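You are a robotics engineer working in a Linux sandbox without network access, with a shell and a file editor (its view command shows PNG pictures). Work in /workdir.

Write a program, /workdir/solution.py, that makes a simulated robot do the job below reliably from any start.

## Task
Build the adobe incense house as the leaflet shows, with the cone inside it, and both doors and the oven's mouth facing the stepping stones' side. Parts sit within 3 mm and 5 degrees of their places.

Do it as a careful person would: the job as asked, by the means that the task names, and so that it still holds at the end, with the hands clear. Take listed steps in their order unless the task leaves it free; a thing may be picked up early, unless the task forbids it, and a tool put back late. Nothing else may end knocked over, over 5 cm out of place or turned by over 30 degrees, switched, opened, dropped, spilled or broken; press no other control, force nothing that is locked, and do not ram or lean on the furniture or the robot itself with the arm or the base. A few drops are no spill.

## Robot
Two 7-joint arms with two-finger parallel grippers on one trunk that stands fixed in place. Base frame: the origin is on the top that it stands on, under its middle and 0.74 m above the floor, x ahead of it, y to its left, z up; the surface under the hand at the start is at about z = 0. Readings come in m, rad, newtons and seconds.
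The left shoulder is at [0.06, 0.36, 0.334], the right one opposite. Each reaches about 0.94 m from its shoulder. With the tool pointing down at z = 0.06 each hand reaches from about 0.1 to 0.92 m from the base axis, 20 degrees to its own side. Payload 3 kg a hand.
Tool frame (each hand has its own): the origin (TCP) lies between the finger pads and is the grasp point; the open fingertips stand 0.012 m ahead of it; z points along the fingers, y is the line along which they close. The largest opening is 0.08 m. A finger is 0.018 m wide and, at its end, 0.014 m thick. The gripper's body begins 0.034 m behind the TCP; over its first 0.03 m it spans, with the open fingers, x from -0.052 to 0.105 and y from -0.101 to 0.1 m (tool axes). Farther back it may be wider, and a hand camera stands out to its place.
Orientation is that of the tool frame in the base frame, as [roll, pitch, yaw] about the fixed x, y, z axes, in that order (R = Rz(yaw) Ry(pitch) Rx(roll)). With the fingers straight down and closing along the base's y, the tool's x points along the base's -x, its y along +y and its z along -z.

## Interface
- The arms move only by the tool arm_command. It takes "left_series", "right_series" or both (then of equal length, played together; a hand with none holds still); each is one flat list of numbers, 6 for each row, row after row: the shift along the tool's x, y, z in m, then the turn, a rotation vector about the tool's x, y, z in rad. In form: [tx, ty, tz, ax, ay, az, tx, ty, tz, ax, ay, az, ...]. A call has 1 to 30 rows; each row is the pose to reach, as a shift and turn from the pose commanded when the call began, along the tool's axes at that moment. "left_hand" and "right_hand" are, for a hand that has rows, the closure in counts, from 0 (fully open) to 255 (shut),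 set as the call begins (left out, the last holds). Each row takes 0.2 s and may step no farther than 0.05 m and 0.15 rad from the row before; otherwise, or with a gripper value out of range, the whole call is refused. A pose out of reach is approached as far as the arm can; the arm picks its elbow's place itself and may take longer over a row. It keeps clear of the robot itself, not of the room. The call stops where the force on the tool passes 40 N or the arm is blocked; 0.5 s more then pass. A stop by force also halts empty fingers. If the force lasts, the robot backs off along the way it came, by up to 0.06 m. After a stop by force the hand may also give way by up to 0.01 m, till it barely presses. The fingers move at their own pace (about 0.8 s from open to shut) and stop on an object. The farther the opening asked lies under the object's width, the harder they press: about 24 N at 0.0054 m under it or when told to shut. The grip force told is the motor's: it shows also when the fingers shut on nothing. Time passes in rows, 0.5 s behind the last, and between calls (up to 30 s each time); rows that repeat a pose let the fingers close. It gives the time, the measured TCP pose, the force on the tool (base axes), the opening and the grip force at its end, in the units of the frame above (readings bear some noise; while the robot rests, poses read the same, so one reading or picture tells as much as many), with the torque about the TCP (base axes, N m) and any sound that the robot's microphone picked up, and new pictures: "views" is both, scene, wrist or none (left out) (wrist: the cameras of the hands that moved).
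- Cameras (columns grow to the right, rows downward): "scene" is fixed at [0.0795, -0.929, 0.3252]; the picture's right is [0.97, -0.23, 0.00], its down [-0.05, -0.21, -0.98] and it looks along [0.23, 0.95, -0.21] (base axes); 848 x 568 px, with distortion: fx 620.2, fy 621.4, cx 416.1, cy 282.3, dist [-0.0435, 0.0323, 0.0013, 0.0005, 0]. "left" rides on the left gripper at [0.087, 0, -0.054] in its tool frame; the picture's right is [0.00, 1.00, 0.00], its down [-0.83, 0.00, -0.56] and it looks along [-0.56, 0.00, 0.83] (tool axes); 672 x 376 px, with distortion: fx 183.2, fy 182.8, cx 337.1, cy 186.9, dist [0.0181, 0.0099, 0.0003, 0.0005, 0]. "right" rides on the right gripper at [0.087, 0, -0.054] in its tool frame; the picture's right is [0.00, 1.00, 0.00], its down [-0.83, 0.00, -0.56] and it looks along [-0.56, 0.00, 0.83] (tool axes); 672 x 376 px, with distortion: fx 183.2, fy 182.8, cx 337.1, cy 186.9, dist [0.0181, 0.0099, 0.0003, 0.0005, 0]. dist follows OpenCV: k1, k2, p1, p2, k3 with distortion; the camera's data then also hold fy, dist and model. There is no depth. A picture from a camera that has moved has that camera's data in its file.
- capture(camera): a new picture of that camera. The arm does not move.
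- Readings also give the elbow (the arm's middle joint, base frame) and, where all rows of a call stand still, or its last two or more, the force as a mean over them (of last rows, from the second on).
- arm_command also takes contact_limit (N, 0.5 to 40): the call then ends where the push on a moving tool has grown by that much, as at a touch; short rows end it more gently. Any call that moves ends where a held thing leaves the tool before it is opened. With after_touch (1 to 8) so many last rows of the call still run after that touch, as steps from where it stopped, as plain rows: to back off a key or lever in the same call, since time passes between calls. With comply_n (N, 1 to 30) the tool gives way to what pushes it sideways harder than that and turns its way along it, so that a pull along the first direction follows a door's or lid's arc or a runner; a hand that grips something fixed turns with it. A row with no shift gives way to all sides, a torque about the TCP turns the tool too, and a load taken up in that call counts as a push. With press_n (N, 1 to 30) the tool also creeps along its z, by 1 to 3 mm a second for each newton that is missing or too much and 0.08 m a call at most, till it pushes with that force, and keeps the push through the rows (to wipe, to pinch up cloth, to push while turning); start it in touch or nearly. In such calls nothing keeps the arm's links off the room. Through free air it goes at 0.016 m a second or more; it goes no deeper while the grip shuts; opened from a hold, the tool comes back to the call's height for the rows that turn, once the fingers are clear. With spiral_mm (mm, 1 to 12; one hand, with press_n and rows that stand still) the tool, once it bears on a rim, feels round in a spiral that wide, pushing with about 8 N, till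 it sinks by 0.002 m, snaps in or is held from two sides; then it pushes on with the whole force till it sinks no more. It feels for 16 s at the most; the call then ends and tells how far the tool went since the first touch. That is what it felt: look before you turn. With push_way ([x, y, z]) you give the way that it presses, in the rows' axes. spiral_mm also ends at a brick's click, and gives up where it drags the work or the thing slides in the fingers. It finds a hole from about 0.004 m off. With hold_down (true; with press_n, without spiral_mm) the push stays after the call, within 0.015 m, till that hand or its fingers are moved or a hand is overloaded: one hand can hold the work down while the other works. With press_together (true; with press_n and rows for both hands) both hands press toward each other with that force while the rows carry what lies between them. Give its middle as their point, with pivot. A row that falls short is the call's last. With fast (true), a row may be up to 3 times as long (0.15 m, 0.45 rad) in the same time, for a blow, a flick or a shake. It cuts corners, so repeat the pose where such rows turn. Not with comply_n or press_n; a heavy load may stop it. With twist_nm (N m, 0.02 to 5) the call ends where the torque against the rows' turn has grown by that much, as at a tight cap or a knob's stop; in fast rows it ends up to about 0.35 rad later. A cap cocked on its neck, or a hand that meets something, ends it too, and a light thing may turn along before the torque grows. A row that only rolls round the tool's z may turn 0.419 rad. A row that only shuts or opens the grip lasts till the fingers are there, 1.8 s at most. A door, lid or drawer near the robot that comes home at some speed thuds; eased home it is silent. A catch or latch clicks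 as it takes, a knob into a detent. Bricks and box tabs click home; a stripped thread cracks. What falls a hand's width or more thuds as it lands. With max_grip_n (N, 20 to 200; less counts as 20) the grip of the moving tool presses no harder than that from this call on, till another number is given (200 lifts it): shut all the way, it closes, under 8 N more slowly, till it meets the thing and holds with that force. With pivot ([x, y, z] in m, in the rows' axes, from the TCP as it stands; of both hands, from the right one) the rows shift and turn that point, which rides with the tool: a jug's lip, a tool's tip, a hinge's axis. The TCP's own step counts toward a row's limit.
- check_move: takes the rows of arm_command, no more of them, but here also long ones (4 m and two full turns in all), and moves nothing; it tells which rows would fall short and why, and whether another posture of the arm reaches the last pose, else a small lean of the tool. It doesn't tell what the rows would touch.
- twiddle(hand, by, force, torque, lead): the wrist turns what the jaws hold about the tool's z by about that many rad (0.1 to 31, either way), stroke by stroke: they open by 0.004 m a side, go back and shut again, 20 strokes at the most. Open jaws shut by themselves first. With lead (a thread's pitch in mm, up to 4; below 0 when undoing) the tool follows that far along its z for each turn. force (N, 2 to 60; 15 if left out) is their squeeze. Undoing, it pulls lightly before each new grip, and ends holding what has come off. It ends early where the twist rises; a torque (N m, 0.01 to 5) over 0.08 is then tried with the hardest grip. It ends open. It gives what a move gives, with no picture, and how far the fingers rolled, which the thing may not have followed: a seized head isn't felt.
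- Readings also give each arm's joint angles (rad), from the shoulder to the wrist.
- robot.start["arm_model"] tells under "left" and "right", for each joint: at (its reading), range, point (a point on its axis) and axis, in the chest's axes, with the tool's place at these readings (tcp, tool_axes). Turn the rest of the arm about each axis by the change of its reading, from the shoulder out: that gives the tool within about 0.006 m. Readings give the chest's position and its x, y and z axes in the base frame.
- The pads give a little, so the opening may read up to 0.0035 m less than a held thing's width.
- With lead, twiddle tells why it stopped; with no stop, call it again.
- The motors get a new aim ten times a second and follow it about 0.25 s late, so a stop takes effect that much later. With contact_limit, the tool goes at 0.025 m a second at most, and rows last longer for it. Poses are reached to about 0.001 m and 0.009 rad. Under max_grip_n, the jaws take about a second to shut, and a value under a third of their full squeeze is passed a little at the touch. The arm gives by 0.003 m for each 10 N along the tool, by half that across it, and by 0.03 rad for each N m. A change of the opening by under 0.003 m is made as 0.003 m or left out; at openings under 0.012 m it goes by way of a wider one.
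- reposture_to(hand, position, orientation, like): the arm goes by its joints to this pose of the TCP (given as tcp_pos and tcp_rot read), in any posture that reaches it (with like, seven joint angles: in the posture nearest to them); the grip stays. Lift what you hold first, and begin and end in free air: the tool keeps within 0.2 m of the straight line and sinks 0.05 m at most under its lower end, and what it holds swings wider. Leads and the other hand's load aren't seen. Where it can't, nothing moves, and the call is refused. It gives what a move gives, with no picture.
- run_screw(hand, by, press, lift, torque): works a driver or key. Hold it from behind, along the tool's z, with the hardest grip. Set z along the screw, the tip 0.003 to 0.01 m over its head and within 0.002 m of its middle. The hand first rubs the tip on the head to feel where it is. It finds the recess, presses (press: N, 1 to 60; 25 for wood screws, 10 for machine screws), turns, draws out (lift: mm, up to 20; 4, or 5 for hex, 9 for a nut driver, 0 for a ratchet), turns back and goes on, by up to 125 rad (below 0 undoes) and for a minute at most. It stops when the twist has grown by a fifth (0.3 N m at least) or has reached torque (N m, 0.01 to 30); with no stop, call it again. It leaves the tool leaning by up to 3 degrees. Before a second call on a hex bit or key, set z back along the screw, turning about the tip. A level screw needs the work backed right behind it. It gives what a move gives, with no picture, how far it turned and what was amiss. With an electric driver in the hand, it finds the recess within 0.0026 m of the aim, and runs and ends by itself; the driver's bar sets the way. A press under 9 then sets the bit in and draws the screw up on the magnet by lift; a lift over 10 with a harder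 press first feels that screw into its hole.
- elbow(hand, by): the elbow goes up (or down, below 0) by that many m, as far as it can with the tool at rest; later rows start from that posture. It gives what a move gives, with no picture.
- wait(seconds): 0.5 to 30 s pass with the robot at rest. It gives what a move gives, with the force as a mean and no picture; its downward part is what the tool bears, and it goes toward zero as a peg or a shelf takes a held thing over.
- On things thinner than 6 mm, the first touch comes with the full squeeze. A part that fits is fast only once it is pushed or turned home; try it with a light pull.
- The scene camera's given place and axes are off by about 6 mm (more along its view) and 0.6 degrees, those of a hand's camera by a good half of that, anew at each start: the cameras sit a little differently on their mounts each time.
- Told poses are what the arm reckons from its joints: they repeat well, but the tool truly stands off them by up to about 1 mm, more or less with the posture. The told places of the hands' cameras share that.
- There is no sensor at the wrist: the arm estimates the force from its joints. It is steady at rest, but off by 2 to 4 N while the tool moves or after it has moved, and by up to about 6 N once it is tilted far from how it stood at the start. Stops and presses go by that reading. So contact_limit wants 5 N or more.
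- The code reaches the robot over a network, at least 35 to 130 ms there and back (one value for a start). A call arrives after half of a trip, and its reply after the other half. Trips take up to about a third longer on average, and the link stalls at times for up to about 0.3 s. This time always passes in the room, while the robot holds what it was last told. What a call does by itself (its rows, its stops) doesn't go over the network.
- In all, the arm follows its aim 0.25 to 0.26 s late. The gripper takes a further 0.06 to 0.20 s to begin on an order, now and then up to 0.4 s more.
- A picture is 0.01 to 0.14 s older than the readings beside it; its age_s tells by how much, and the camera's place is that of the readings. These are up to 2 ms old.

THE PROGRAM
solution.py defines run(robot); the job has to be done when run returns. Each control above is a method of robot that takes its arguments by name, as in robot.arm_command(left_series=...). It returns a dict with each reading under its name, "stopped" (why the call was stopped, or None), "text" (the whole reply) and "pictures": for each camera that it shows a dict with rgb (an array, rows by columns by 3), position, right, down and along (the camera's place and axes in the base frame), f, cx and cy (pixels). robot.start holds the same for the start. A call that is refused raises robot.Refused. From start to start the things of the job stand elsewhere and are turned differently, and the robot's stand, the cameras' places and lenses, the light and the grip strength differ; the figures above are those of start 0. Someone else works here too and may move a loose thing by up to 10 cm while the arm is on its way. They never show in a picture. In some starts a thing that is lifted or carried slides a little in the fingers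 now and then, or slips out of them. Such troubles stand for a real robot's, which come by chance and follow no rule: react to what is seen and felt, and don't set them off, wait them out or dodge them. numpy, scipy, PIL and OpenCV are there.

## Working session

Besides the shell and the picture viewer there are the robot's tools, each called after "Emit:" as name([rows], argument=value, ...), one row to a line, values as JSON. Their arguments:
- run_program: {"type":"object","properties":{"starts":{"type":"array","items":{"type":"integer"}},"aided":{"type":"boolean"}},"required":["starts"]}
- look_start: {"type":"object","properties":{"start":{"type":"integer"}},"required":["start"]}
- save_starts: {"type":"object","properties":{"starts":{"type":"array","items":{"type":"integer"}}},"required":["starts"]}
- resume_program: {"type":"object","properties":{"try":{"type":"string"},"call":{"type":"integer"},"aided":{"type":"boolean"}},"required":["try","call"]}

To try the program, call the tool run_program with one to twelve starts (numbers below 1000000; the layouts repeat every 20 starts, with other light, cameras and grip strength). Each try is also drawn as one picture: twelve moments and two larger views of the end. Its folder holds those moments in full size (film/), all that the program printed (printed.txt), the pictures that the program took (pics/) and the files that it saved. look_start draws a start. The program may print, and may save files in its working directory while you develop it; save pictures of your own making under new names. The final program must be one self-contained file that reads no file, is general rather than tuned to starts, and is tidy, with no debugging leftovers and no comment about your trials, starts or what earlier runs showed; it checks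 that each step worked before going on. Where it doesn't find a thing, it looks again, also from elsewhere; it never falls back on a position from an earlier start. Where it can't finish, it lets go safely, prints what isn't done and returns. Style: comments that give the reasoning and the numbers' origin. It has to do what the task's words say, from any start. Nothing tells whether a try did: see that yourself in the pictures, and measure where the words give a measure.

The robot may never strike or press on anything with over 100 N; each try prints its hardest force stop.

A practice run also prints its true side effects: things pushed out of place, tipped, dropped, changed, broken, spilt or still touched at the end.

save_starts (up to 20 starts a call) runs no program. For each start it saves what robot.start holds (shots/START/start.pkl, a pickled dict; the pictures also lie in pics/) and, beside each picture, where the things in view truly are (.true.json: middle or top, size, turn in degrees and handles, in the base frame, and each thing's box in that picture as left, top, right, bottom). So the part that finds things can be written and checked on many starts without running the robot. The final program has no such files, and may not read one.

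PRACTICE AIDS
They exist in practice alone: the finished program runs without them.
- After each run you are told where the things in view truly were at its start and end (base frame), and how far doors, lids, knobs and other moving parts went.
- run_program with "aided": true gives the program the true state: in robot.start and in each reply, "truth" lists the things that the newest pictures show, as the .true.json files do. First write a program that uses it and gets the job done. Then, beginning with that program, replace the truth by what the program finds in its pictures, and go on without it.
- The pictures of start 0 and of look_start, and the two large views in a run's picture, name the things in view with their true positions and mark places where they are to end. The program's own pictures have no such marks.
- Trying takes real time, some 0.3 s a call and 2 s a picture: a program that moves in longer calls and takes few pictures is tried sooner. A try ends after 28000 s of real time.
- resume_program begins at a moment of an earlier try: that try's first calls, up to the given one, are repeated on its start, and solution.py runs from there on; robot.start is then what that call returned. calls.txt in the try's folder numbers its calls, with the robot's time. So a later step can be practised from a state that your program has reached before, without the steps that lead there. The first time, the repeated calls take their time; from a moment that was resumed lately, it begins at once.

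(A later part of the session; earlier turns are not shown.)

```bash
cd /workdir && cat src/d_view.py src/e_find.py
```

```text
# ----------------------------------------------------------------------------
# Pictures, and fitting shapes to their edges
# ----------------------------------------------------------------------------

TONE_AXES = np.array([[1, 0, -1], [-0.5, 1, -0.5], [1 / 3, 1 / 3, 1 / 3]], np.float32)
# The range of warmth, greenness and brightness that each material shows, in light and shade.
COLOURS = {
    "table": ((-0.15, 0.06), (-0.05, 0.05), (-0.9, 0.5)),
    "cream": ((0.055, 0.26), (-0.04, 0.06), (-0.8, 2.0)),
    "sand": ((0.24, 0.57), (0.012, 0.12), (-0.7, 1.2)),
    "adobe": ((0.54, 1.15), (0.005, 0.13), (-1.3, 0.5)),
    "tile": ((0.72, 1.45), (-0.17, -0.022), (-1.5, 0.3)),
    "timber": ((0.32, 1.0), (-0.06, 0.055), (-1.6, -0.2)),
    "char": ((0.1, 0.85), (-0.18, 0.03), (-3.5, -0.62)),
    "soot": ((-0.5, 1.0), (-0.4, 0.3), (-4.0, -1.0)),
    "bore": ((-0.1, 0.2), (-0.08, 0.1), (-3.5, -0.22)),
    "blue": ((-2.2, -0.4), (-0.25, 0.13), (-2.2, 0.4)),
    "teal": ((-2.0, -0.05), (0.14, 0.9), (-1.8, 0.3)),
    "green": ((-0.1, 0.55), (0.18, 1.2), (-1.8, 0.3)),
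}


def membership(colour, tones):
    """How well tones fit a material: 1 well inside its ranges, a half on their borders."""
    share = 1.0
    for axis, (bounds, softness) in enumerate(zip(COLOURS[colour], (0.025, 0.025, 0.15))):
        for bound, sign in zip(bounds, (1, -1)):
            share = share * np.clip(0.5 + sign * (tones[..., axis] - bound) / (softness + 0.15 * abs(bound)), 0, 1)
    return share


def tool_pose(reply, hand):
    return pose(reply[hand + "_tcp_pos"], Rotation.from_euler("xyz", reply[hand + "_tcp_rot"]).as_rotvec())


class Mount:
    """Where a hand camera sits on its tool: as told at the start, and a correction to that.

    Camera poses are reckoned from the tool's reading, so that what is seen and what is
    commanded share one and the same error of the arm."""

    def __init__(self, start, hand):
        picture = start["pictures"][hand]
        axes = np.c_[picture["right"], picture["down"], picture["along"]]
        self.told = inverse(tool_pose(start, hand)) @ pose(picture["position"], Rotation.from_matrix(axes).as_rotvec())
        self.error = np.eye(4)


class View:
    def __init__(self, reply, hand, mount):
        picture = reply["pictures"][hand]
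        self.hand, self.mount = hand, mount
        self.rgb = picture["rgb"]
        self.focal = np.array([picture["f"], picture.get("fy", picture["f"])])
        self.middle = np.array([picture["cx"], picture["cy"]])
        self.distortion = np.array(picture.get("dist", np.zeros(5)), float)
        self.tool = tool_pose(reply, hand)
        self.opening = reply[hand + "_grip_width"]
        self.tones = self.measure_tones()

    def measure_tones(self):
        """Warmth, greenness and brightness of each pixel, as logarithms against the table's grey.

        This takes out the camera's colour cast and exposure. The table is the coolest
        large surface in the room."""
        smooth = cv2.GaussianBlur(self.rgb.astype(np.float32), (0, 0), 0.8)
        pixels = np.mgrid[4:smooth.shape[1]:8, 4:smooth.shape[0]:8].reshape(2, -1).T
        rays = self.rays(pixels)
        spots = self.eye + rays * (self.eye[2] / np.maximum(-rays[:, 2:], 1e-3))
        chosen = (spots[:, 0] > -0.1) & (spots[:, 0] < 0.7) & (np.abs(spots[:, 1]) < 0.6)
        chosen &= cast(BODY + hand_things(self.tool, self.opening), self.eye, rays)[1] < 0
        colours = smooth[pixels[:, 1], pixels[:, 0]][chosen if chosen.sum() > 50 else slice(None)] + 1
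        warmth = np.log(colours[:, 0] / colours[:, 2])
        grey = np.median(colours[warmth > -0.5] if (warmth > -0.5).any() else colours, axis=0)
        centre = np.percentile(np.maximum(warmth, -0.3), 12)
        for _ in range(3):
            near = np.abs(warmth - centre) < 0.035
            if near.any():
                centre, grey = np.median(warmth[near]), np.median(colours[near], axis=0)
        self.grey = grey
        return np.log(smooth / grey + 0.05).astype(np.float32) @ TONE_AXES.T

    @property
    def camera(self):
        return self.tool @ self.mount.told @ self.mount.error

    @property
    def eye(self):
        return self.camera[:3, 3]

    def project(self, points):
        """Pixels of base-frame points; far outside the picture for those behind the camera."""
        local = apply(inverse(self.camera), points)
        flat = np.clip(local[..., :2] / np.maximum(local[..., 2:], 1e-4), -4, 4)
        flat[local[..., 2] < 0.005] = 4
        x, y = flat[..., 0], flat[..., 1]
        k1, k2, p1, p2, k3 = self.distortion
        r2 = np.minimum(x * x + y * y, 5.0)
        radial = 1 + r2 * (k1 + r2 * (k2 + r2 * k3))
        bent = np.stack([x * radial + 2 * p1 * x * y + p2 * (r2 + 2 * x * x),
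                         y * radial + p1 * (r2 + 2 * y * y) + 2 * p2 * x * y], -1)
        return bent * self.focal + self.middle

    def rays(self, pixels):
        flat = (np.asarray(pixels, float).reshape(-1, 1, 2) - self.middle) / self.focal
        flat = cv2.undistortPoints(flat, np.eye(3), self.distortion).reshape(-1, 2)
        return unit(np.c_[flat, np.ones(len(flat))]) @ self.camera[:3, :3].T

    def inside(self, pixels, margin=0):
        size = np.array(self.rgb.shape[1::-1])
        return ((pixels >= margin) & (pixels <= size - 1 - margin)).all(-1)


def sample(image, pixels):
    """Bilinear values of an image at an array of pixels, zero outside it."""
    flat = pixels.reshape(-1, 2).astype(np.float32)
    count = len(flat)
    flat = np.resize(flat, (count // 1024 + 1, 1024, 2))
    values = cv2.remap(image, flat, None, cv2.INTER_LINEAR).reshape(-1, *image.shape[2:])
    return values[:count].reshape(pixels.shape[:-1] + image.shape[2:])


def visible_outline(view, thing, others, spacing=3.0):
    """Points about `spacing` pixels apart on those edges of a thing that the view shows.

    Gives the points, a direction along the edge and one away from the material (all in the
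    thing's frame) and the material's colour."""
    eye = apply(inverse(thing.at), view.eye)
    pixel = 1 / view.focal[0]
    found = []
    for number, item in enumerate(thing.shape.pieces + thing.shape.marks):
        start, end, outward = item.outline(eye)
        if not len(start):
            continue
        middle = (start + end) / 2 - eye
        length = np.linalg.norm(np.cross(end - start, unit(middle)), axis=1) / np.linalg.norm(middle, axis=1)
        total = np.r_[0, np.cumsum(length / pixel)]
        stations = np.arange(spacing / 2, total[-1], spacing)
        edge = np.searchsorted(total, stations) - 1
        share = (stations - total[edge]) / (total[edge + 1] - total[edge])
        found.append((start[edge] + share[:, None] * (end - start)[edge], unit(end - start)[edge], outward[edge],
                      np.full(len(edge), item.colour, object), np.full(len(edge), isinstance(item, Mark)),
                      np.full(len(edge), number)))
    if not found:
        return [np.zeros((0, 3))] * 3 + [np.zeros(0, object), np.zeros(0, bool), np.zeros(0, int)]
    found = [np.concatenate(column) for column in zip(*found)]
    found = [column[view.inside(view.project(apply(thing.at, found[0])), 4)] for column in found]
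    points, _, outward, _, is_mark, _ = found
    distance = np.linalg.norm(points - eye, axis=1)
    scene = [thing] + others + BODY + hand_things(view.tool, view.opening)
    keep = np.ones(len(points), bool)
    for offset in (-2.0, 1.0, 3.0):
        rays = unit(apply(thing.at, points + outward * (offset * pixel * distance)[:, None]) - view.eye)
        depth, index, _ = cast(scene, view.eye, rays)
        if offset < 0:
            keep &= (index == 0) & (~is_mark | (depth > distance - 5 * MM))
        else:
            # Beside an outline there has to be background, not more of the same thing.
            keep &= np.where(index == 0, is_mark | (depth > distance + 15 * MM), depth > distance - 2 * MM)
    return [column[keep] for column in found]


# Brightness, and two colour differences that count 2.5 times as much: shadows change
# brightness alone, the edge of a part nearly always changes colour too.
EDGE_AXES = np.array([[1 / 3, 1 / 3, 1 / 3], [1.25, -1.25, 0], [0.625, 0.625, -1.25]], np.float32)


def measure_edges(view, thing, outline, reach):
    """Look across each outline point, `reach` pixels either way, for the likeliest edge."""
    points, along, outward, colours, is_mark, _ = outline
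    pixels = view.project(apply(thing.at, points))
    tangent = unit(view.project(apply(thing.at, points + along * 1e-4)) - pixels)
    normal = tangent[:, ::-1] * (1, -1)
    normal *= np.sign((normal * (view.project(apply(thing.at, points + outward * 1e-4)) - pixels)).sum(1))[:, None]
    steps = np.arange(-reach - 3, reach + 3.1, 0.5)
    line = pixels[:, None] + normal[:, None] * steps[:, None]
    image = view.rgb.astype(np.float32)
    profile = sum(sample(image, line + tangent[:, None] * side) for side in (-1, 0, 1)) / 3
    change = (profile[:, 4:] - profile[:, :-4]) @ EDGE_AXES.T
    steps, line = steps[2:-2], line[:, 2:-2]
    slope = np.linalg.norm(change, axis=2)
    strength = slope / (ndimage.uniform_filter1d(profile.mean(2), 9, axis=1)[:, 2:-2] + 30)
    score = np.minimum(strength, 0.25) * np.exp(-0.5 * (steps / reach) ** 2)
    score *= view.inside(line, 2) & (strength > 0.04) & (np.abs(steps) <= reach)
    score *= (slope >= np.roll(slope, 1, 1)) & (slope > np.roll(slope, -1, 1))
    score[is_mark] *= change[is_mark, :, 0] + 0.3 * change[is_mark, :, 1] < 0
    for colour in set(colours) & set(COLOURS):
        own = colours == colour
        score[own] *= 0.25 + membership(colour, sample(view.tones, line[own] - 2 * normal[own, None]))
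    score[colours == "pad"] *= change[colours == "pad", :, 0] > 12
    best = np.clip(score.argmax(1), 1, len(steps) - 2)
    rows = np.arange(len(best))
    before, peak, after = (slope[rows, best + k] for k in (-1, 0, 1))
    offset = steps[best] + 0.25 * (after - before) / np.maximum(2 * peak - before - after, 1e-6)
    weight = np.minimum(strength[rows, best] / 0.15, 1) * (score[rows, best] > 0)
    return normal, pixels + normal * np.where(weight > 0, offset, 0)[:, None], weight


class Freedom:
    """Things that may move together, about the axes of a frame, by about the given spreads."""

    def __init__(self, things, frame, shifts, turns):
        self.things, self.frame = list(things), frame.copy()
        self.spread = np.r_[shifts, turns].astype(float) + 1e-7
        self.total = np.zeros(6)

    def move(self, step):
        change = self.frame @ pose(step[:3], step[3:]) @ inverse(self.frame)
        self.frame = change @ self.frame
        for thing in self.things:
            thing.at = change @ thing.at
        self.total += step


def pad_outline(view):
    """Points on the four clean edges of each dark finger pad, in the tool frame."""
    tip, heel, far_heel = PAD_CORNERS * MM + (0, view.opening / 2, 0)
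    inward = np.array([0, -6 * MM, 0])
    edges = [(tip + inward, tip, (0, 0, 1)), (tip, heel, (0, 1, 0)),
             (heel, far_heel, (0, 1, 0)), (far_heel, far_heel + inward, (0, 0, -1))]
    columns = [], [], []
    for (start, end, outward), side in itertools.product(np.array(edges), (1, -1)):
        for share in np.linspace(0.2, 0.8, 8):
            for column, value in zip(columns, (start + share * (end - start), unit(end - start), outward)):
                column.append(value * (1, side, 1))
    count = len(columns[0])
    return [np.array(column) for column in columns] + [np.full(count, "pad", object), np.zeros(count, bool), np.zeros(count, int)]


def fit(views, freedoms, others=(), reaches=(8, 4, 2.5, 2), mount_spread=None):
    """Move the things till their outlines lie on the pictures' edges (robust Gauss-Newton).

    With mount_spread the camera's mount is solved for too, tied to the tool by the finger pads.
    Each freedom is left with `seen` (outline points in view), `support` (the share of them
    that lie on an edge) and `sigma` (how well each of its axes is fixed)."""
    things = [thing for freedom in freedoms for thing in freedom.things]
    calibrating = mount_spread is not None
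    spread = np.concatenate([f.spread for f in freedoms] + [mount_spread] * calibrating)
    total = np.concatenate([f.total for f in freedoms] + [np.zeros(6)] * calibrating)
    for reach in reaches:
        batches = []
        for view in views:
            outlines = [(number, thing, visible_outline(view, thing, [t for t in things + list(others) if t is not thing]))
                        for number, freedom in enumerate(freedoms) for thing in freedom.things]
            if calibrating:
                outlines.append((None, Thing("pads", None, view.tool), pad_outline(view)))
            batches += [(view, number, thing, outline[0], *measure_edges(view, thing, outline, reach))
                        for number, thing, outline in outlines if len(outline[0])]
        for softness in (1.0, 0.5, 0.3, 0.3):
            normal_matrix, pull = np.diag(spread ** -2.0), -total / spread ** 2
            tally = np.zeros((len(freedoms), 2))
            for view, number, thing, points, normal, target, weight in batches:
                world, camera = apply(thing.at, points), view.camera
                miss = ((target - view.project(world)) * normal).sum(1)
                local = apply(inverse(camera), world)
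                scaled = normal * view.focal / local[:, 2:]
                gradient = np.c_[scaled, -(scaled * local[:, :2]).sum(1) / local[:, 2]]
                rows = np.zeros((len(points), len(spread) // 6, 6))
                if number is not None:
                    frame = freedoms[number].frame
                    own = gradient @ camera[:3, :3].T @ frame[:3, :3]
                    rows[:, number] = np.c_[own, np.cross(apply(inverse(frame), world), own)]
                    tally[number] += len(points), ((weight > 0) & (np.abs(miss) < 1.3)).sum()
                if calibrating:
                    rows[:, -1] = -np.c_[gradient, np.cross(local, gradient)]
                rows = rows.reshape(len(points), -1)
                # Neighbouring points err together, so each counts as good to one pixel only.
                trust = weight / (1 + (miss / max(reach * softness, 0.6)) ** 2) ** 2
                # Blur and glare make a whole outline look up to 0.6 pixels fatter or thinner, which
                # must not be taken for a change of distance.
                lever, inertia = rows.T @ trust, trust.sum() + 0.6 ** -2
                normal_matrix += (rows.T * trust) @ rows - np.outer(lever, lever) / inertia
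                pull += rows.T @ (trust * miss) - lever * (trust @ miss) / inertia
            step = np.linalg.solve(normal_matrix, pull)
            total += step
            for freedom, own_step in zip(freedoms, step.reshape(-1, 6)):
                freedom.move(own_step)
            if calibrating:
                views[0].mount.error = views[0].mount.error @ pose(step[-6:-3], step[-3:])
    sigmas = np.sqrt(np.diag(np.linalg.inv(normal_matrix))).reshape(-1, 6)
    for freedom, (seen, matched), sigma in zip(freedoms, tally, sigmas):
        freedom.seen, freedom.support, freedom.sigma = seen, matched / max(seen, 1), sigma




# ----------------------------------------------------------------------------
# Finding things
# ----------------------------------------------------------------------------

# A patch is there if this share of it has its colour: the doors are thin teal frames.
PATCH_SHARE = {"teal": 0.04, "soot": 0.15}


class Overview:
    """A view redrawn without distortion, so that a level plane maps to it by a homography."""

    def __init__(self, view):
        self.view = view
        self.lens = np.array([[view.focal[0], 0, view.middle[0]], [0, view.focal[1], view.middle[1]], [0, 0, 1]])
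        self.size = view.rgb.shape[1::-1]
        self.tones = cv2.undistort(view.tones, self.lens, view.distortion)
        self.filled = cv2.undistort(np.ones(view.rgb.shape[:2], np.float32), self.lens, view.distortion) > 0.99
        self.covers = {}

    def cover(self, things):
        """A picture of the height at which each sight line meets one of these things."""
        view, (width, height) = self.view, self.size
        pixels = np.mgrid[:height // 4, :width // 4][::-1].reshape(2, -1).T * 4 + 1.5
        rays = unit(np.c_[(pixels - view.middle) / view.focal, np.ones(len(pixels))]) @ view.camera[:3, :3].T
        depth = np.full(len(rays), np.inf)
        for thing in things + BODY + hand_things(view.tool, view.opening):
            key = id(thing.shape), thing.at.tobytes()
            if key not in self.covers:
                self.covers[key] = cast([thing], view.eye, rays)[0].astype(np.float32)
            depth = np.minimum(depth, self.covers[key])
        heights = np.where(np.isfinite(depth), view.eye[2] + rays[:, 2] * np.minimum(depth, 9), -1)
        heights = ndimage.maximum_filter(np.where(rays[:, 2] < -0.1, heights, 1).reshape(height // 4, width // 4), 3)
        return np.where(self.filled, cv2.resize(heights, self.size, interpolation=cv2.INTER_NEAREST), 1).astype(np.float32)

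    def level(self, image, xs, ys, z, outside):
        """What the image shows at the cells of a level grid."""
        grid = np.array([[xs[1] - xs[0], 0, xs[0]], [0, ys[1] - ys[0], ys[0]], [0, 0, z], [0, 0, 1]])
        homography = self.lens @ inverse(self.view.camera)[:3] @ grid
        return cv2.warpPerspective(image, homography, (len(xs), len(ys)), None,
                                   cv2.INTER_LINEAR | cv2.WARP_INVERSE_MAP, borderValue=outside)


def section(things, z, half, cell):
    """The colours of some things where a level plane cuts them, on a square grid of cells."""
    axis = np.arange(-half, half + 1) * cell
    points = np.stack(np.broadcast_arrays(axis[None], axis[:, None], z), -1)
    colours = np.full(points.shape[:2], "", "U8")
    for thing in things:
        own = apply(inverse(thing.at), points)
        for piece in thing.shape.pieces:
            near = ((own >= piece.points.min(0)) & (own <= piece.points.max(0))).all(-1)
            near[near] = (own[near] @ piece.planes[:, :3].T + piece.planes[:, 3]).max(1) < 0
            colours[near] = piece.colour
    return colours


def propose(overviews, things, others, area, turns, count=3):
    """The likeliest places (score, pose) in an area (x0, x1, y0, y1) for a rigid group of things.

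    A point inside a thing has its colour from every side; a point just beside it has
    another colour from at least one side. Level sections are scored that way at every
    place and turn."""
    points = np.vstack([apply(thing.at, thing.shape.points) for thing in things])
    radius = np.linalg.norm(points[:, :2], axis=1).max()
    cell = 3 * MM if radius < 80 * MM else 5 * MM
    half = int((radius + 10 * MM) / cell) + 1
    xs, ys = (np.arange(low - half * cell, high + half * cell, cell) for low, high in (area[:2], area[2:]))
    covers = [overview.cover(others) for overview in overviews]
    size = [fft.next_fast_len(len(axis), True) for axis in (ys, xs)]
    maps, layers = {}, []
    for z in points[:, 2].min() + np.ptp(points[:, 2]) * np.array([0.18, 0.3, 0.65, 0.95]):
        weights = []
        for overview, cover in zip(overviews, covers):
            eye, along = overview.view.eye, overview.view.camera[:3, 2]
            dx, dy, dz = np.float32(xs - eye[0])[None], np.float32(ys - eye[1])[:, None], z - eye[2]
            clear = (overview.level(cover, xs, ys, z, 1) < z) & (dx * along[0] + dy * along[1] + dz * along[2] > 0.01)
            weights.append(clear * 0.3 ** 2 / np.maximum(dx ** 2 + dy ** 2 + dz ** 2, 0.15 ** 2))
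        weights = np.float32(weights)
        # The section is cut three times finer than the grid, so that thin things keep their weight.
        colours = section(things, z, 3 * half + 1, cell / 3)
        for colour in sorted(set(np.unique(colours)) & set(COLOURS)):
            if colour not in maps:
                maps[colour] = [np.float32(membership(colour, overview.tones)) for overview in overviews]
            shares = np.array([overview.level(image, xs, ys, z, 0) for overview, image in zip(overviews, maps[colour])])
            inside = (shares * weights).sum(0) / (weights.sum(0) + 0.15 * np.sqrt(len(overviews)))
            beside = np.where(weights.any(0), 1 - np.where(weights > 0, shares, 1).min(0), 0.7)
            away = ndimage.distance_transform_edt(colours != colour) * cell / 3
            masks = [cv2.blur(np.float32(mask), (3, 3)) for mask in (away == 0, (away > 2 * MM) & (away < 9 * MM))]
            share = (away == 0).sum() / np.isin(colours, list(COLOURS)).sum()
            layers.append((min(1, 0.15 + share), fft.rfft2(np.float32([inside, beside]), size), masks))
    best = np.zeros((len(ys) - 2 * half, len(xs) - 2 * half))
    best_turn = np.zeros_like(best)
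    for turn in turns:
        matrix = cv2.getRotationMatrix2D((3 * half + 1.0,) * 2, -turn / DEG, 1)
        total = 0
        for weight, spectra, masks in layers:
            kernels = np.array([cv2.warpAffine(mask, matrix, mask.shape)[1::3, 1::3] for mask in masks])
            kernels /= kernels.sum((1, 2), keepdims=True) + 1e-6
            means = fft.irfft2(spectra * fft.rfft2(kernels, size).conj(), size)
            total = total + weight * np.log(means[:, :best.shape[0], :best.shape[1]].prod(0) + 0.1)
        total = np.exp(total / sum(layer[0] for layer in layers)) - 0.1
        best_turn[total > best] = turn
        best = np.maximum(best, total)
    found = []
    for _ in range(count):
        row, column = np.unravel_index(best.argmax(), best.shape)
        found.append((best[row, column], flat_pose(xs[column + half], ys[row + half], best_turn[row, column])))
        cv2.circle(best, (int(column), int(row)), half, 0, -1)
    return found


def colour_match(views, things, others):
    """For each colour of the things: how many pixels should show it, and the share that do."""
    tally = {}
    for view in views:
        pixels = view.project(np.vstack([apply(thing.at, thing.shape.points) for thing in things]))
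        low, high = np.maximum(pixels.min(0), 1), np.minimum(pixels.max(0), np.array(view.rgb.shape[1::-1]) - 2)
        if (high - low).min() < 2:
            continue
        step = max(1.0, np.sqrt(np.prod(high - low) / 2500))
        pixels = np.mgrid[low[0]:high[0]:step, low[1]:high[1]:step].reshape(2, -1).T
        _, index, colours = cast(things + others + BODY + hand_things(view.tool, view.opening), view.eye, view.rays(pixels))
        own = (index >= 0) & (index < len(things))
        for colour in set(colours[own]) & set(COLOURS):
            shares = membership(colour, sample(view.tones, pixels[own & (colours == colour)]))
            tally[colour] = tally.get(colour, 0) + np.array([len(shares), shares.sum()]) * step ** 2
    return {colour: (area, matched / area) for colour, (area, matched) in tally.items()}


def nearest_views(views, things, others, count):
    """The views that show the most of the things' outlines."""
    centre = np.mean([thing.centre for thing in things], axis=0)
    views = [view for view in views if view.inside(view.project(centre), -60)]
    shown = [sum(len(visible_outline(view, thing, others, 6)[0]) for thing in things) for view in views]
    return [views[number] for number in np.argsort(shown)[::-1][:count] if shown[number] > 2]


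def settle(views, things, others, slack=5 * MM, reaches=(6, 4, 2.5, 2)):
    """Fit a group that rests on something level; gives the share of its outline that is borne out."""
    freedom = Freedom(things, flat_pose(*things[0].centre[:2]), (slack, slack, 0.6 * MM), (0, 0, 8 * DEG))
    if views:
        fit(views, [freedom], others, reaches)
    return freedom.support if views and freedom.seen >= 12 else 0.0


def locate(overviews, things, others, area, turns, sketch=None, count=5):
    """The group at its best-supported place in the area, and that support.

    The true place has at least 70 % of its outline on edges; look-alikes stay well under that."""
    views = [overview.view for overview in overviews]
    best = None, 0.0
    proposals = propose(overviews, sketch or things, others, area, turns, count)
    for score, at in proposals:
        if score < max(0.2, 0.65 * proposals[0][0]) or best[1] > 0.75:
            break
        trial = [thing.moved(at @ thing.at) for thing in things]
        support = settle(nearest_views(views, trial, others, 5), trial, others)
        if support > best[1]:
            best = trial, support
    return best


def heading_margin(views, thing, others, ways):
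    """Turn the thing to the best of so many headings that look alike; gives the lead of that one.

    A door's teal or the mouth's black counts for a heading where it shows and against it where
    it is missing. Without such a patch the outline decides, point by point."""
    turns = np.arange(ways) * 2 * np.pi / ways
    patches = {piece.colour for piece in thing.shape.pieces} & set(PATCH_SHARE)
    scores = np.zeros(ways)
    for number, turn in enumerate(turns):
        trial = thing.moved(thing.at @ flat_pose(0, 0, turn))
        if patches:
            scores[number] = sum(area * (share - PATCH_SHARE[colour])
                                 for colour, (area, share) in colour_match(views, [trial], others).items() if colour in patches)
            continue
        for view in views:
            outline = visible_outline(view, trial, others, 1.5)
            if len(outline[0]):
                scores[number] += (measure_edges(view, trial, outline, 1.5)[2] - 0.4) @ np.where(outline[4], 1, 0.4)
    best = scores.argmax()
    thing.at = thing.at @ flat_pose(0, 0, turns[best])
    return scores[best] - scores[np.abs(wrap(turns - turns[best])) > 45 * DEG].max()
```

```bash
cd /workdir && cat dev/hook.py dev/x3.py dev/plan_dry.py dev/t17.py dev/rl.py tr.py; cat runs/013_start5/log.txt | head -80
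```

```text
# ---------------- development only
import pickle, time, traceback, builtins, re
np.set_printoptions(precision=2, suppress=True, linewidth=200)
RECORDS = []
def show(a):
    a = np.asarray(a)
    v = np.r_[a[:3, 3] * 1000, Rotation.from_matrix(a[:3, :3]).as_rotvec() / DEG] if a.ndim == 2 else np.r_[a[:3] * 1000, a[3:] / DEG]
    return "[" + " ".join(f"{x:.1f}" for x in v) + "]"
def show_check(hand, rows, reply):
    t = reply[hand + " hand would fall short"]; m = re.search(r"\(row (\d+): ([^;]*); ([^;]*)", t)
    print("   check:", hand, f"{m.group(1)}/{len(rows)}", show(rows[int(m.group(1)) - 1]), m.group(2), m.group(3)) if m else print("   check:", t)
def record(tag, view, world, freedoms):
    print("    ", tag, f"#{view.number}" if view is not None else "", *[f"| {f.things[0].name} {f.seen:.0f} {f.support:.2f} {show(f.total)}" for f in freedoms])
    if view is not None:
        RECORDS.append((tag, view.number, [(i.name, i.at.copy(), None if i.base is None else i.base.name) for i in world.items if i.found], [[i.name for i in f.things] for f in freedoms]))
LOG = []
def print(*a):
    LOG.append(" ".join(str(x) for x in a))
VIEWS = []
_view_init = View.__init__
def _init(self, reply, hand, mount):
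    _view_init(self, reply, hand, mount)
    self.number = len(VIEWS)
    r = dict(reply); p = dict(r["pictures"][hand]); p["rgb"] = cv2.imencode(".png", p["rgb"])[1]; r["pictures"] = {hand: p}
    VIEWS.append((hand, r))
View.__init__ = _init
_Builder_init = Builder.__init__
def _binit(self, robot):
    _Builder_init(self, robot); globals()["B"] = self
Builder.__init__ = _binit
CALLS = []
class Spy:
    def __init__(self, robot): self._r = robot
    def __getattr__(self, name):
        f = getattr(self._r, name)
        if name in ("start", "Refused"): return f
        def g(**k):
            r = f(**k); CALLS.append((name, len(LOG), k, {a: b for a, b in r.items() if a != "pictures"}))
            if r.get("stopped") or any("sound" in a or "heard" in a for a in r): print("      call", len(CALLS), name, r.get("stopped"), [(a, r[a]) for a in r if "sound" in a or "heard" in a])
            return r
        return g
_run = run
def run(robot):
    t0 = time.time()
    try:
        _run(Spy(robot))
    except Exception:
        print("CRASH " + traceback.format_exc())
    finally:
        pickle.dump((VIEWS, RECORDS, {a.hand: (a.mount.told, a.mount.error) for a in B.arms}), open("rec.pkl", "wb"))
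        pickle.dump(CALLS, open("calls.pkl", "wb"))
        open("log.txt", "w").write("\n".join(LOG) + "\n")
        builtins.print("real", round(time.time() - t0), "cpu", round(time.process_time()), "seated", len(B.world.seated), "troubles", sum("TROUBLE" in l for l in LOG), [l[:80] for l in LOG if l.startswith(("Not done", "CRASH"))])

def _run(robot):
    b = Builder(robot); b.park_at_start()
    for a in b.arms:
        for s in (1, -1):
            p = np.array([0.36, 0.2 * a.side]); h0 = a.easiest_heading(p) - a.side * 33 * DEG
            a.go(stance(*p, 0.3, h0), stance(*p, 0.16, h0))
            for k in range(1, 20):
                at = stance(*p, 0.16, h0 + s * k * 15 * DEG)
                rows = steps_along(stance(*p, 0.16, at[3] - s * 15 * DEG), [at], 0.04, 0.11, 2)
                a.reply = robot.arm_command(**a.series(rows)); r = a.reply
                miss = stance_of(a.tool, at[3]) - at
                print(a.hand, s * k * 15, r[a.hand + "_joint angles"], r[a.hand + "_elbow"], f"{miss[3] / DEG:.0f}", [v for kk, v in r.items() if "allow" in kk or "reach" in kk])
                if abs(miss[3]) > 0.05: break
            here = stance_of(a.tool, at[3])
            a.play(steps_along(here, [stance(*p, 0.3, h0)], 0.04, 0.11, 2))
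            print("back", a.reply[a.hand + "_joint angles"])
            a.go(a.home); a.settle_home()

def dry(robot, T, arms):
    w = World(); S = scene(T)
    for it in w.items:
        m = [t for t in S if t.name == it.name]
        if m: it.at = m[0].at; it.found = True; S.remove(m[0])
    w.is_bare = lambda views, part, at: at[1, 3] > -0.27
    for seat in SEATS:
        parts = w.loose(seat.kind); t0 = time.time()
        if not parts: print("  missing", seat.kind); w.seated[seat.name] = make(seat.kind, w.goal(seat)); continue
        p = plan_transfer(arms, parts, w.goals(seat), w)
        if not p:
            print("  NO DIRECT PLAN", seat.name, round(time.time() - t0))
            goals = w.free_spots(parts[0], seat); p = plan_transfer(arms, parts, goals, w)
            if not p: print("  NO PLAN AT ALL", seat.name)
            else:
                o = min(Placing(goals, Obstacles(w.apart_from([p[0]]))).options(p[1], p[2].tool, p[2].loose), key=lambda o: o[0]); p[0].at = goals[o[1]][1]
                p = plan_transfer(arms, parts, w.goals(seat), w)
                if not p: print("  NO SECOND PLAN", seat.name)
        part = p[0] if p else parts[0]
        part.at = w.goal(seat); part.base = w.plinth; w.seated[seat.name] = part
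exec(open('/workdir/dev/dl.py').read())
exec(open('/workdir/dev/hook.py').read().split('def record')[0])
exec(open('/workdir/dev/plan_dry.py').read())
class R:
    class Refused(Exception): pass
    def check_move(s,**k): return {}
LAY=pickle.load(open('dev/layouts.pkl','rb'))
for st in map(int,sys.argv[1:]):
    r=R(); r.start=pickle.load(open(f'shots/{st}/start.pkl','rb')); arms=[Arm(r,h) for h in SIDE]
    for a in arms:
        t=tool_at(a.home); a.reply=dict(a.reply); a.reply[a.hand+'_tcp_pos']=t[:3,3]; a.reply[a.hand+'_tcp_rot']=Rotation.from_matrix(t[:3,:3]).as_euler('xyz')
    print('==',st); t0=time.time(); dry(r,LAY[st],arms); print(round(time.time()-t0),'s',flush=True)
exec(open('/workdir/dev/dl.py').read())
exec(open('/workdir/dev/hook.py').read().split('def record')[0])
class Rec:
    def __init__(s,d):
        s.VIEWS,s.R,M=pickle.load(open(glob.glob(f'/workdir/runs/{d}*/rec.pkl')[0],'rb')); s.M={}
        for h,(a,b) in M.items():
            m=Mount.__new__(Mount); m.told,m.error=a,b; s.M[h]=m
    def view(s,n):
        h,r=s.VIEWS[n]; r=dict(r); p=dict(r['pictures'][h]); p['rgb']=cv2.imdecode(p['rgb'],1); r['pictures']={h:p}
        v=View(r,h,s.M[h]); v.reply=r; return v
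    def things(s,k): return [make(n,at.copy()) for n,at,b in s.R[k][2]]
    def find(s,tag): return [k for k,r in enumerate(s.R) if tag in r[0]]
    def pic(s,k,scale=2,crop=None,only=None):
        T=s.things(k); names=only or sum(s.R[k][3],[])
        return draw(s.view(s.R[k][1]),[t for t in T if t.name in names],[t for t in T if t.name not in names],scale,crop)
import json,glob,pickle
for s in range(20):
    T={}
    for f in glob.glob(f'shots/{s}/pics/*.true.json'):
        for t in json.load(open(f))['things']:
            T[(t['name'],tuple(t['centre']))]=t
    d=pickle.load(open(f'shots/{s}/start.pkl','rb'))
    print('==',s,d['left_tcp_pos'],d['right_tcp_pos'],d['pictures']['scene']['position'],d['pictures']['scene']['along'],d['pictures']['left']['f'])
    print('; '.join(f"{k[0].replace('incense ','').replace('clay ','')} {k[1][0]},{k[1][1]} {T[k]['yaw']:.0f}" for k in sorted(T)))
     posture left [-0.648, -0.091, -0.106, 2.103, -0.012, 1.131, 0.25]
     posture right [-0.724, -0.094, -0.031, 2.105, -0.009, 1.127, 0.244]
left 15 [-0.007, -0.323, 0.578, 2.899, 0.346, 0.543, 0.017] [0.0258, 0.315, 0.656] -0 [[4.712, -2.618]]
left 30 [-0.045, -0.333, 0.625, 2.897, 0.377, 0.55, 0.26] [0.0219, 0.31, 0.6551] -0 [[4.887, -2.269]]
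left 45 [-0.11, -0.347, 0.702, 2.894, 0.431, 0.56, 0.482] [0.0181, 0.302, 0.653] -0 [[4.538, -2.094]]
left 60 [-0.15, -0.361, 0.749, 2.892, 0.466, 0.569, 0.724] [0.0142, 0.296, 0.651] 0 [[5.411, -1.745]]
left 75 [-0.19, -0.374, 0.796, 2.889, 0.499, 0.578, 0.958] [0.0111, 0.2913, 0.649] -0 [[5.061, -1.571]]
left 90 [-0.232, -0.391, 0.852, 2.887, 0.534, 0.581, 1.21] [0.0061, 0.2829, 0.6472] 0 [[5.934, -1.222]]
left 105 [-0.272, -0.4, 0.892, 2.88, 0.574, 0.6, 1.431] [0.0049, 0.2779, 0.6451] -0 [[5.585, -1.047]]
left 120 [-0.314, -0.421, 0.944, 2.876, 0.607, 0.616, 1.67] [-0.0002, 0.27, 0.6419] -0 [[6.283, -0.698]]
left 135 [-0.372, -0.454, 1.011, 2.869, 0.667, 0.642, 1.895] [-0.007, 0.2592, 0.637] 0 [[6.109, -0.524]]
left 150 [-0.525, -0.595, 1.196, 2.85, 0.885, 0.747, 2.0] [-0.0331, 0.2169, 0.6129] -0 [[6.283, -0.175]]
left 165 [-0.7, -0.984, 1.389, 2.803, 1.192, 1.077, 2.07] [-0.083, 0.1341, 0.521] 0 [[6.283, 0.0]]
left 180 [-0.75, -1.244, 1.433, 2.787, 1.328, 1.312, 2.07] [-0.101, 0.0991, 0.4458] -11 ["row 2 (row 2: the arm would meet the robot's body; short by 0.0 m and 0.105 rad)", [6.283, 0.0]]
back [-0.422, -0.92, 0.841, 2.698, 0.674, 1.25, -0.569]
     posture left [-0.791, -0.093, 0.03, 2.107, 0.007, 1.126, 0.239]
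left -15 [0.072, -0.309, 0.485, 2.902, 0.286, 0.532, -0.456] [0.031, 0.3241, 0.657] 0 [[3.491, -3.142]]
left -30 [0.12, -0.305, 0.429, 2.906, 0.255, 0.529, -0.707] [0.033, 0.329, 0.658] -0 [[3.84, -3.316]]
left -45 [0.161, -0.302, 0.386, 2.904, 0.213, 0.527, -0.927] [0.0351, 0.333, 0.658] 0 [[2.967, -3.665]]
left -60 [0.209, -0.297, 0.326, 2.909, 0.194, 0.52, -1.18] [0.0369, 0.3379, 0.6591] 0 [[3.316, -3.84]]
left -75 [0.251, -0.293, 0.281, 2.908, 0.152, 0.52, -1.414] [0.0391, 0.3419, 0.659] -0 [[2.443, -4.189]]
left -90 [0.297, -0.288, 0.223, 2.904, 0.131, 0.525, -1.663] [0.0418, 0.3461, 0.6599] -0 [[2.793, -4.363]]
left -105 [0.304, -0.286, 0.215, 2.904, 0.124, 0.525, -1.918] [0.043, 0.347, 0.6599] 0 [[1.92, -4.712]]
left -120 [0.349, -0.286, 0.164, 2.911, 0.096, 0.511, -2.161] [0.0449, 0.3511, 0.6598] -0 [[2.269, -4.887]]
left -135 [0.389, -0.286, 0.12, 2.913, 0.058, 0.51, -2.388] [0.0469, 0.3551, 0.6602] 0 [[1.396, -5.236]]
left -150 [0.438, -0.284, 0.059, 2.908, 0.038, 0.52, -2.653] [0.049, 0.36, 0.6601] -0 [[1.745, -5.411]]
left -165 [0.48, -0.283, 0.01, 2.908, 0.01, 0.52, -2.89] [0.051, 0.3631, 0.6601] -0 [[0.873, -5.76]]
left -180 [0.518, -0.283, -0.031, 2.911, -0.03, 0.511, -3.117] [0.053, 0.3671, 0.6601] 0 [[1.222, -5.934]]
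left -195 [0.567, -0.284, -0.093, 2.911, -0.045, 0.51, -3.374] [0.056, 0.372, 0.6602] 0 [[0.349, -6.283]]
left -210 [0.607, -0.284, -0.133, 2.906, -0.082, 0.524, -3.602] [0.0581, 0.375, 0.6597] 0 [[0.698, -6.283]]
left -225 [1.073, -0.342, -0.684, 2.894, -0.414, 0.555, -3.641] [0.084, 0.425, 0.6529] -0 [[0.524, -6.283]]
left -240 [1.449, -0.525, -1.127, 2.855, -0.784, 0.696, -3.646] [0.1181, 0.4959, 0.625] -0 [[0.175, -6.283]]
left -255 [1.677, -0.977, -1.386, 2.805, -1.187, 1.072, -3.643] [0.1681, 0.6033, 0.5232] -0 [[0.0, -6.283]]
left -270 [1.801, -1.716, -1.464, 2.773, -1.527, 1.745, -3.646] [0.2119, 0.647, 0.297] 7 ['row 3 (row 3: joint 2, 7 at its end (1 is at the shoulder); short by 0.002 m and 0.122 rad)', [0.0, -5.76]]
back [1.374, -0.902, -0.82, 2.704, -0.654, 1.229, 0.546]
     posture left [-0.698, -0.093, -0.056, 2.103, -0.009, 1.131, 0.251]
right 15 [0.075, -0.307, 0.48, 2.897, 0.271, 0.538, -0.454] [0.0319, -0.3241, 0.6571] 0 [[3.142, -3.491]]
right 30 [0.126, -0.304, 0.426, 2.904, 0.253, 0.529, -0.693] [0.0329, -0.3291, 0.6581] -0 [[3.316, -3.84]]
right 45 [0.169, -0.302, 0.375, 2.909, 0.215, 0.52, -0.934] [0.0341, -0.334, 0.6589] 0 [[3.665, -2.967]]
right 60 [0.215, -0.293, 0.319, 2.904, 0.187, 0.524, -1.18] [0.0379, -0.338, 0.659] 0 [[3.84, -3.316]]
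right 75 [0.218, -0.293, 0.314, 2.906, 0.178, 0.525, -1.435] [0.038, -0.3391, 0.659] -0 [[4.189, -2.443]]
right 90 [0.264, -0.291, 0.264, 2.904, 0.147, 0.525, -1.676] [0.0409, -0.3429, 0.66] 0 [[4.363, -2.793]]
right 105 [0.311, -0.291, 0.209, 2.911, 0.127, 0.517, -1.918] [0.042, -0.3479, 0.66] -0 [[4.712, -1.92]]
right 120 [0.349, -0.286, 0.164, 2.908, 0.086, 0.518, -2.154] [0.045, -0.351, 0.6599] 0 [[4.887, -2.269]]
right 135 [0.393, -0.283, 0.115, 2.908, 0.056, 0.517, -2.389] [0.0482, -0.3549, 0.6598] -0 [[5.236, -1.396]]
right 150 [0.44, -0.286, 0.058, 2.911, 0.037, 0.511, -2.642] [0.049, -0.3601, 0.6599] -0 [[5.411, -1.745]]
right 165 [0.48, -0.283, 0.012, 2.908, -0.002, 0.52, -2.88] [0.0521, -0.363, 0.6611] 0 [[5.76, -0.873]]
right 180 [0.529, -0.284, -0.047, 2.911, -0.014, 0.515, -3.133] [0.0541, -0.3681, 0.6599] -0 [[5.934, -1.222]]
right 195 [0.569, -0.283, -0.093, 2.906, -0.052, 0.522, -3.37] [0.056, -0.3722, 0.6599] 0 [[6.283, -0.349]]
right 210 [0.611, -0.286, -0.14, 2.911, -0.082, 0.51, -3.602] [0.0579, -0.3761, 0.66] -0 [[6.283, -0.698]]
right 225 [1.068, -0.346, -0.679, 2.897, -0.415, 0.553, -3.643] [0.0831, -0.4261, 0.6531] 0 [[6.283, -0.524]]
right 240 [1.443, -0.524, -1.121, 2.857, -0.78, 0.695, -3.641] [0.118, -0.4951, 0.626] -0 [[6.283, -0.175]]
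right 255 [1.684, -0.979, -1.388, 2.801, -1.187, 1.077, -3.643] [0.1691, -0.6031, 0.5232] 0 [[6.283, 0.0]]
right 270 [1.796, -1.719, -1.464, 2.775, -1.524, 1.747, -3.644] [0.2101, -0.6479, 0.2962] -8 ['row 3 (row 3: joint 2, 7 at its end (1 is at the shoulder); short by 0.002 m and 0.122 rad)', [5.76, 0.0]]
back [1.367, -0.897, -0.815, 2.705, -0.651, 1.227, 0.545]
     posture right [-0.703, -0.094, -0.052, 2.108, -0.009, 1.124, 0.244]
right -15 [-0.016, -0.326, 0.59, 2.899, 0.349, 0.545, 0.024] [0.024, -0.314, 0.6551] -0 [[2.618, -4.014]]
right -30 [-0.052, -0.335, 0.634, 2.897, 0.38, 0.55, 0.257] [0.0211, -0.3088, 0.654] 0 [[2.269, -4.887]]
right -45 [-0.091, -0.344, 0.679, 2.896, 0.412, 0.555, 0.496] [0.0189, -0.304, 0.653] 0 [[2.094, -4.538]]
right -60 [-0.159, -0.361, 0.759, 2.89, 0.468, 0.569, 0.724] [0.014, -0.295, 0.651] -0 [[1.745, -5.411]]
right -75 [-0.195, -0.375, 0.805, 2.887, 0.503, 0.581, 0.96] [0.0099, -0.2889, 0.6491] 0 [[1.571, -5.061]]
right -90 [-0.241, -0.386, 0.855, 2.883, 0.538, 0.586, 1.203] [0.008, -0.283, 0.6471] -0 [[1.222, -5.934]]
right -105 [-0.276, -0.405, 0.902, 2.88, 0.576, 0.6, 1.429] [0.0031, -0.2768, 0.6451] 0 [[1.047, -5.585]]
right -120 [-0.316, -0.428, 0.946, 2.878, 0.616, 0.618, 1.663] [-0.002, -0.2689, 0.642] 0 [[0.698, -6.283]]
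right -135 [-0.374, -0.454, 1.014, 2.869, 0.674, 0.639, 1.885] [-0.0069, -0.2588, 0.6371] 0 [[0.524, -6.109]]
right -150 [-0.529, -0.6, 1.196, 2.848, 0.883, 0.752, 2.007] [-0.0339, -0.2161, 0.612] -0 [[0.175, -6.283]]
right -165 [-0.696, -0.967, 1.388, 2.805, 1.183, 1.063, 2.075] [-0.0812, -0.1359, 0.526] 0 [[0.0, -6.283]]
right -180 [-0.756, -1.26, 1.436, 2.784, 1.333, 1.326, 2.072] [-0.0999, -0.0961, 0.441] 11 ["row 2 (row 2: the arm would meet the robot's body; short by 0.0 m and 0.105 rad)", [0.0, -6.283]]
back [-0.429, -0.93, 0.841, 2.7, 0.686, 1.257, -0.578]
     posture right [-0.742, -0.094, -0.016, 2.108, -0.003, 1.122, 0.246]
```

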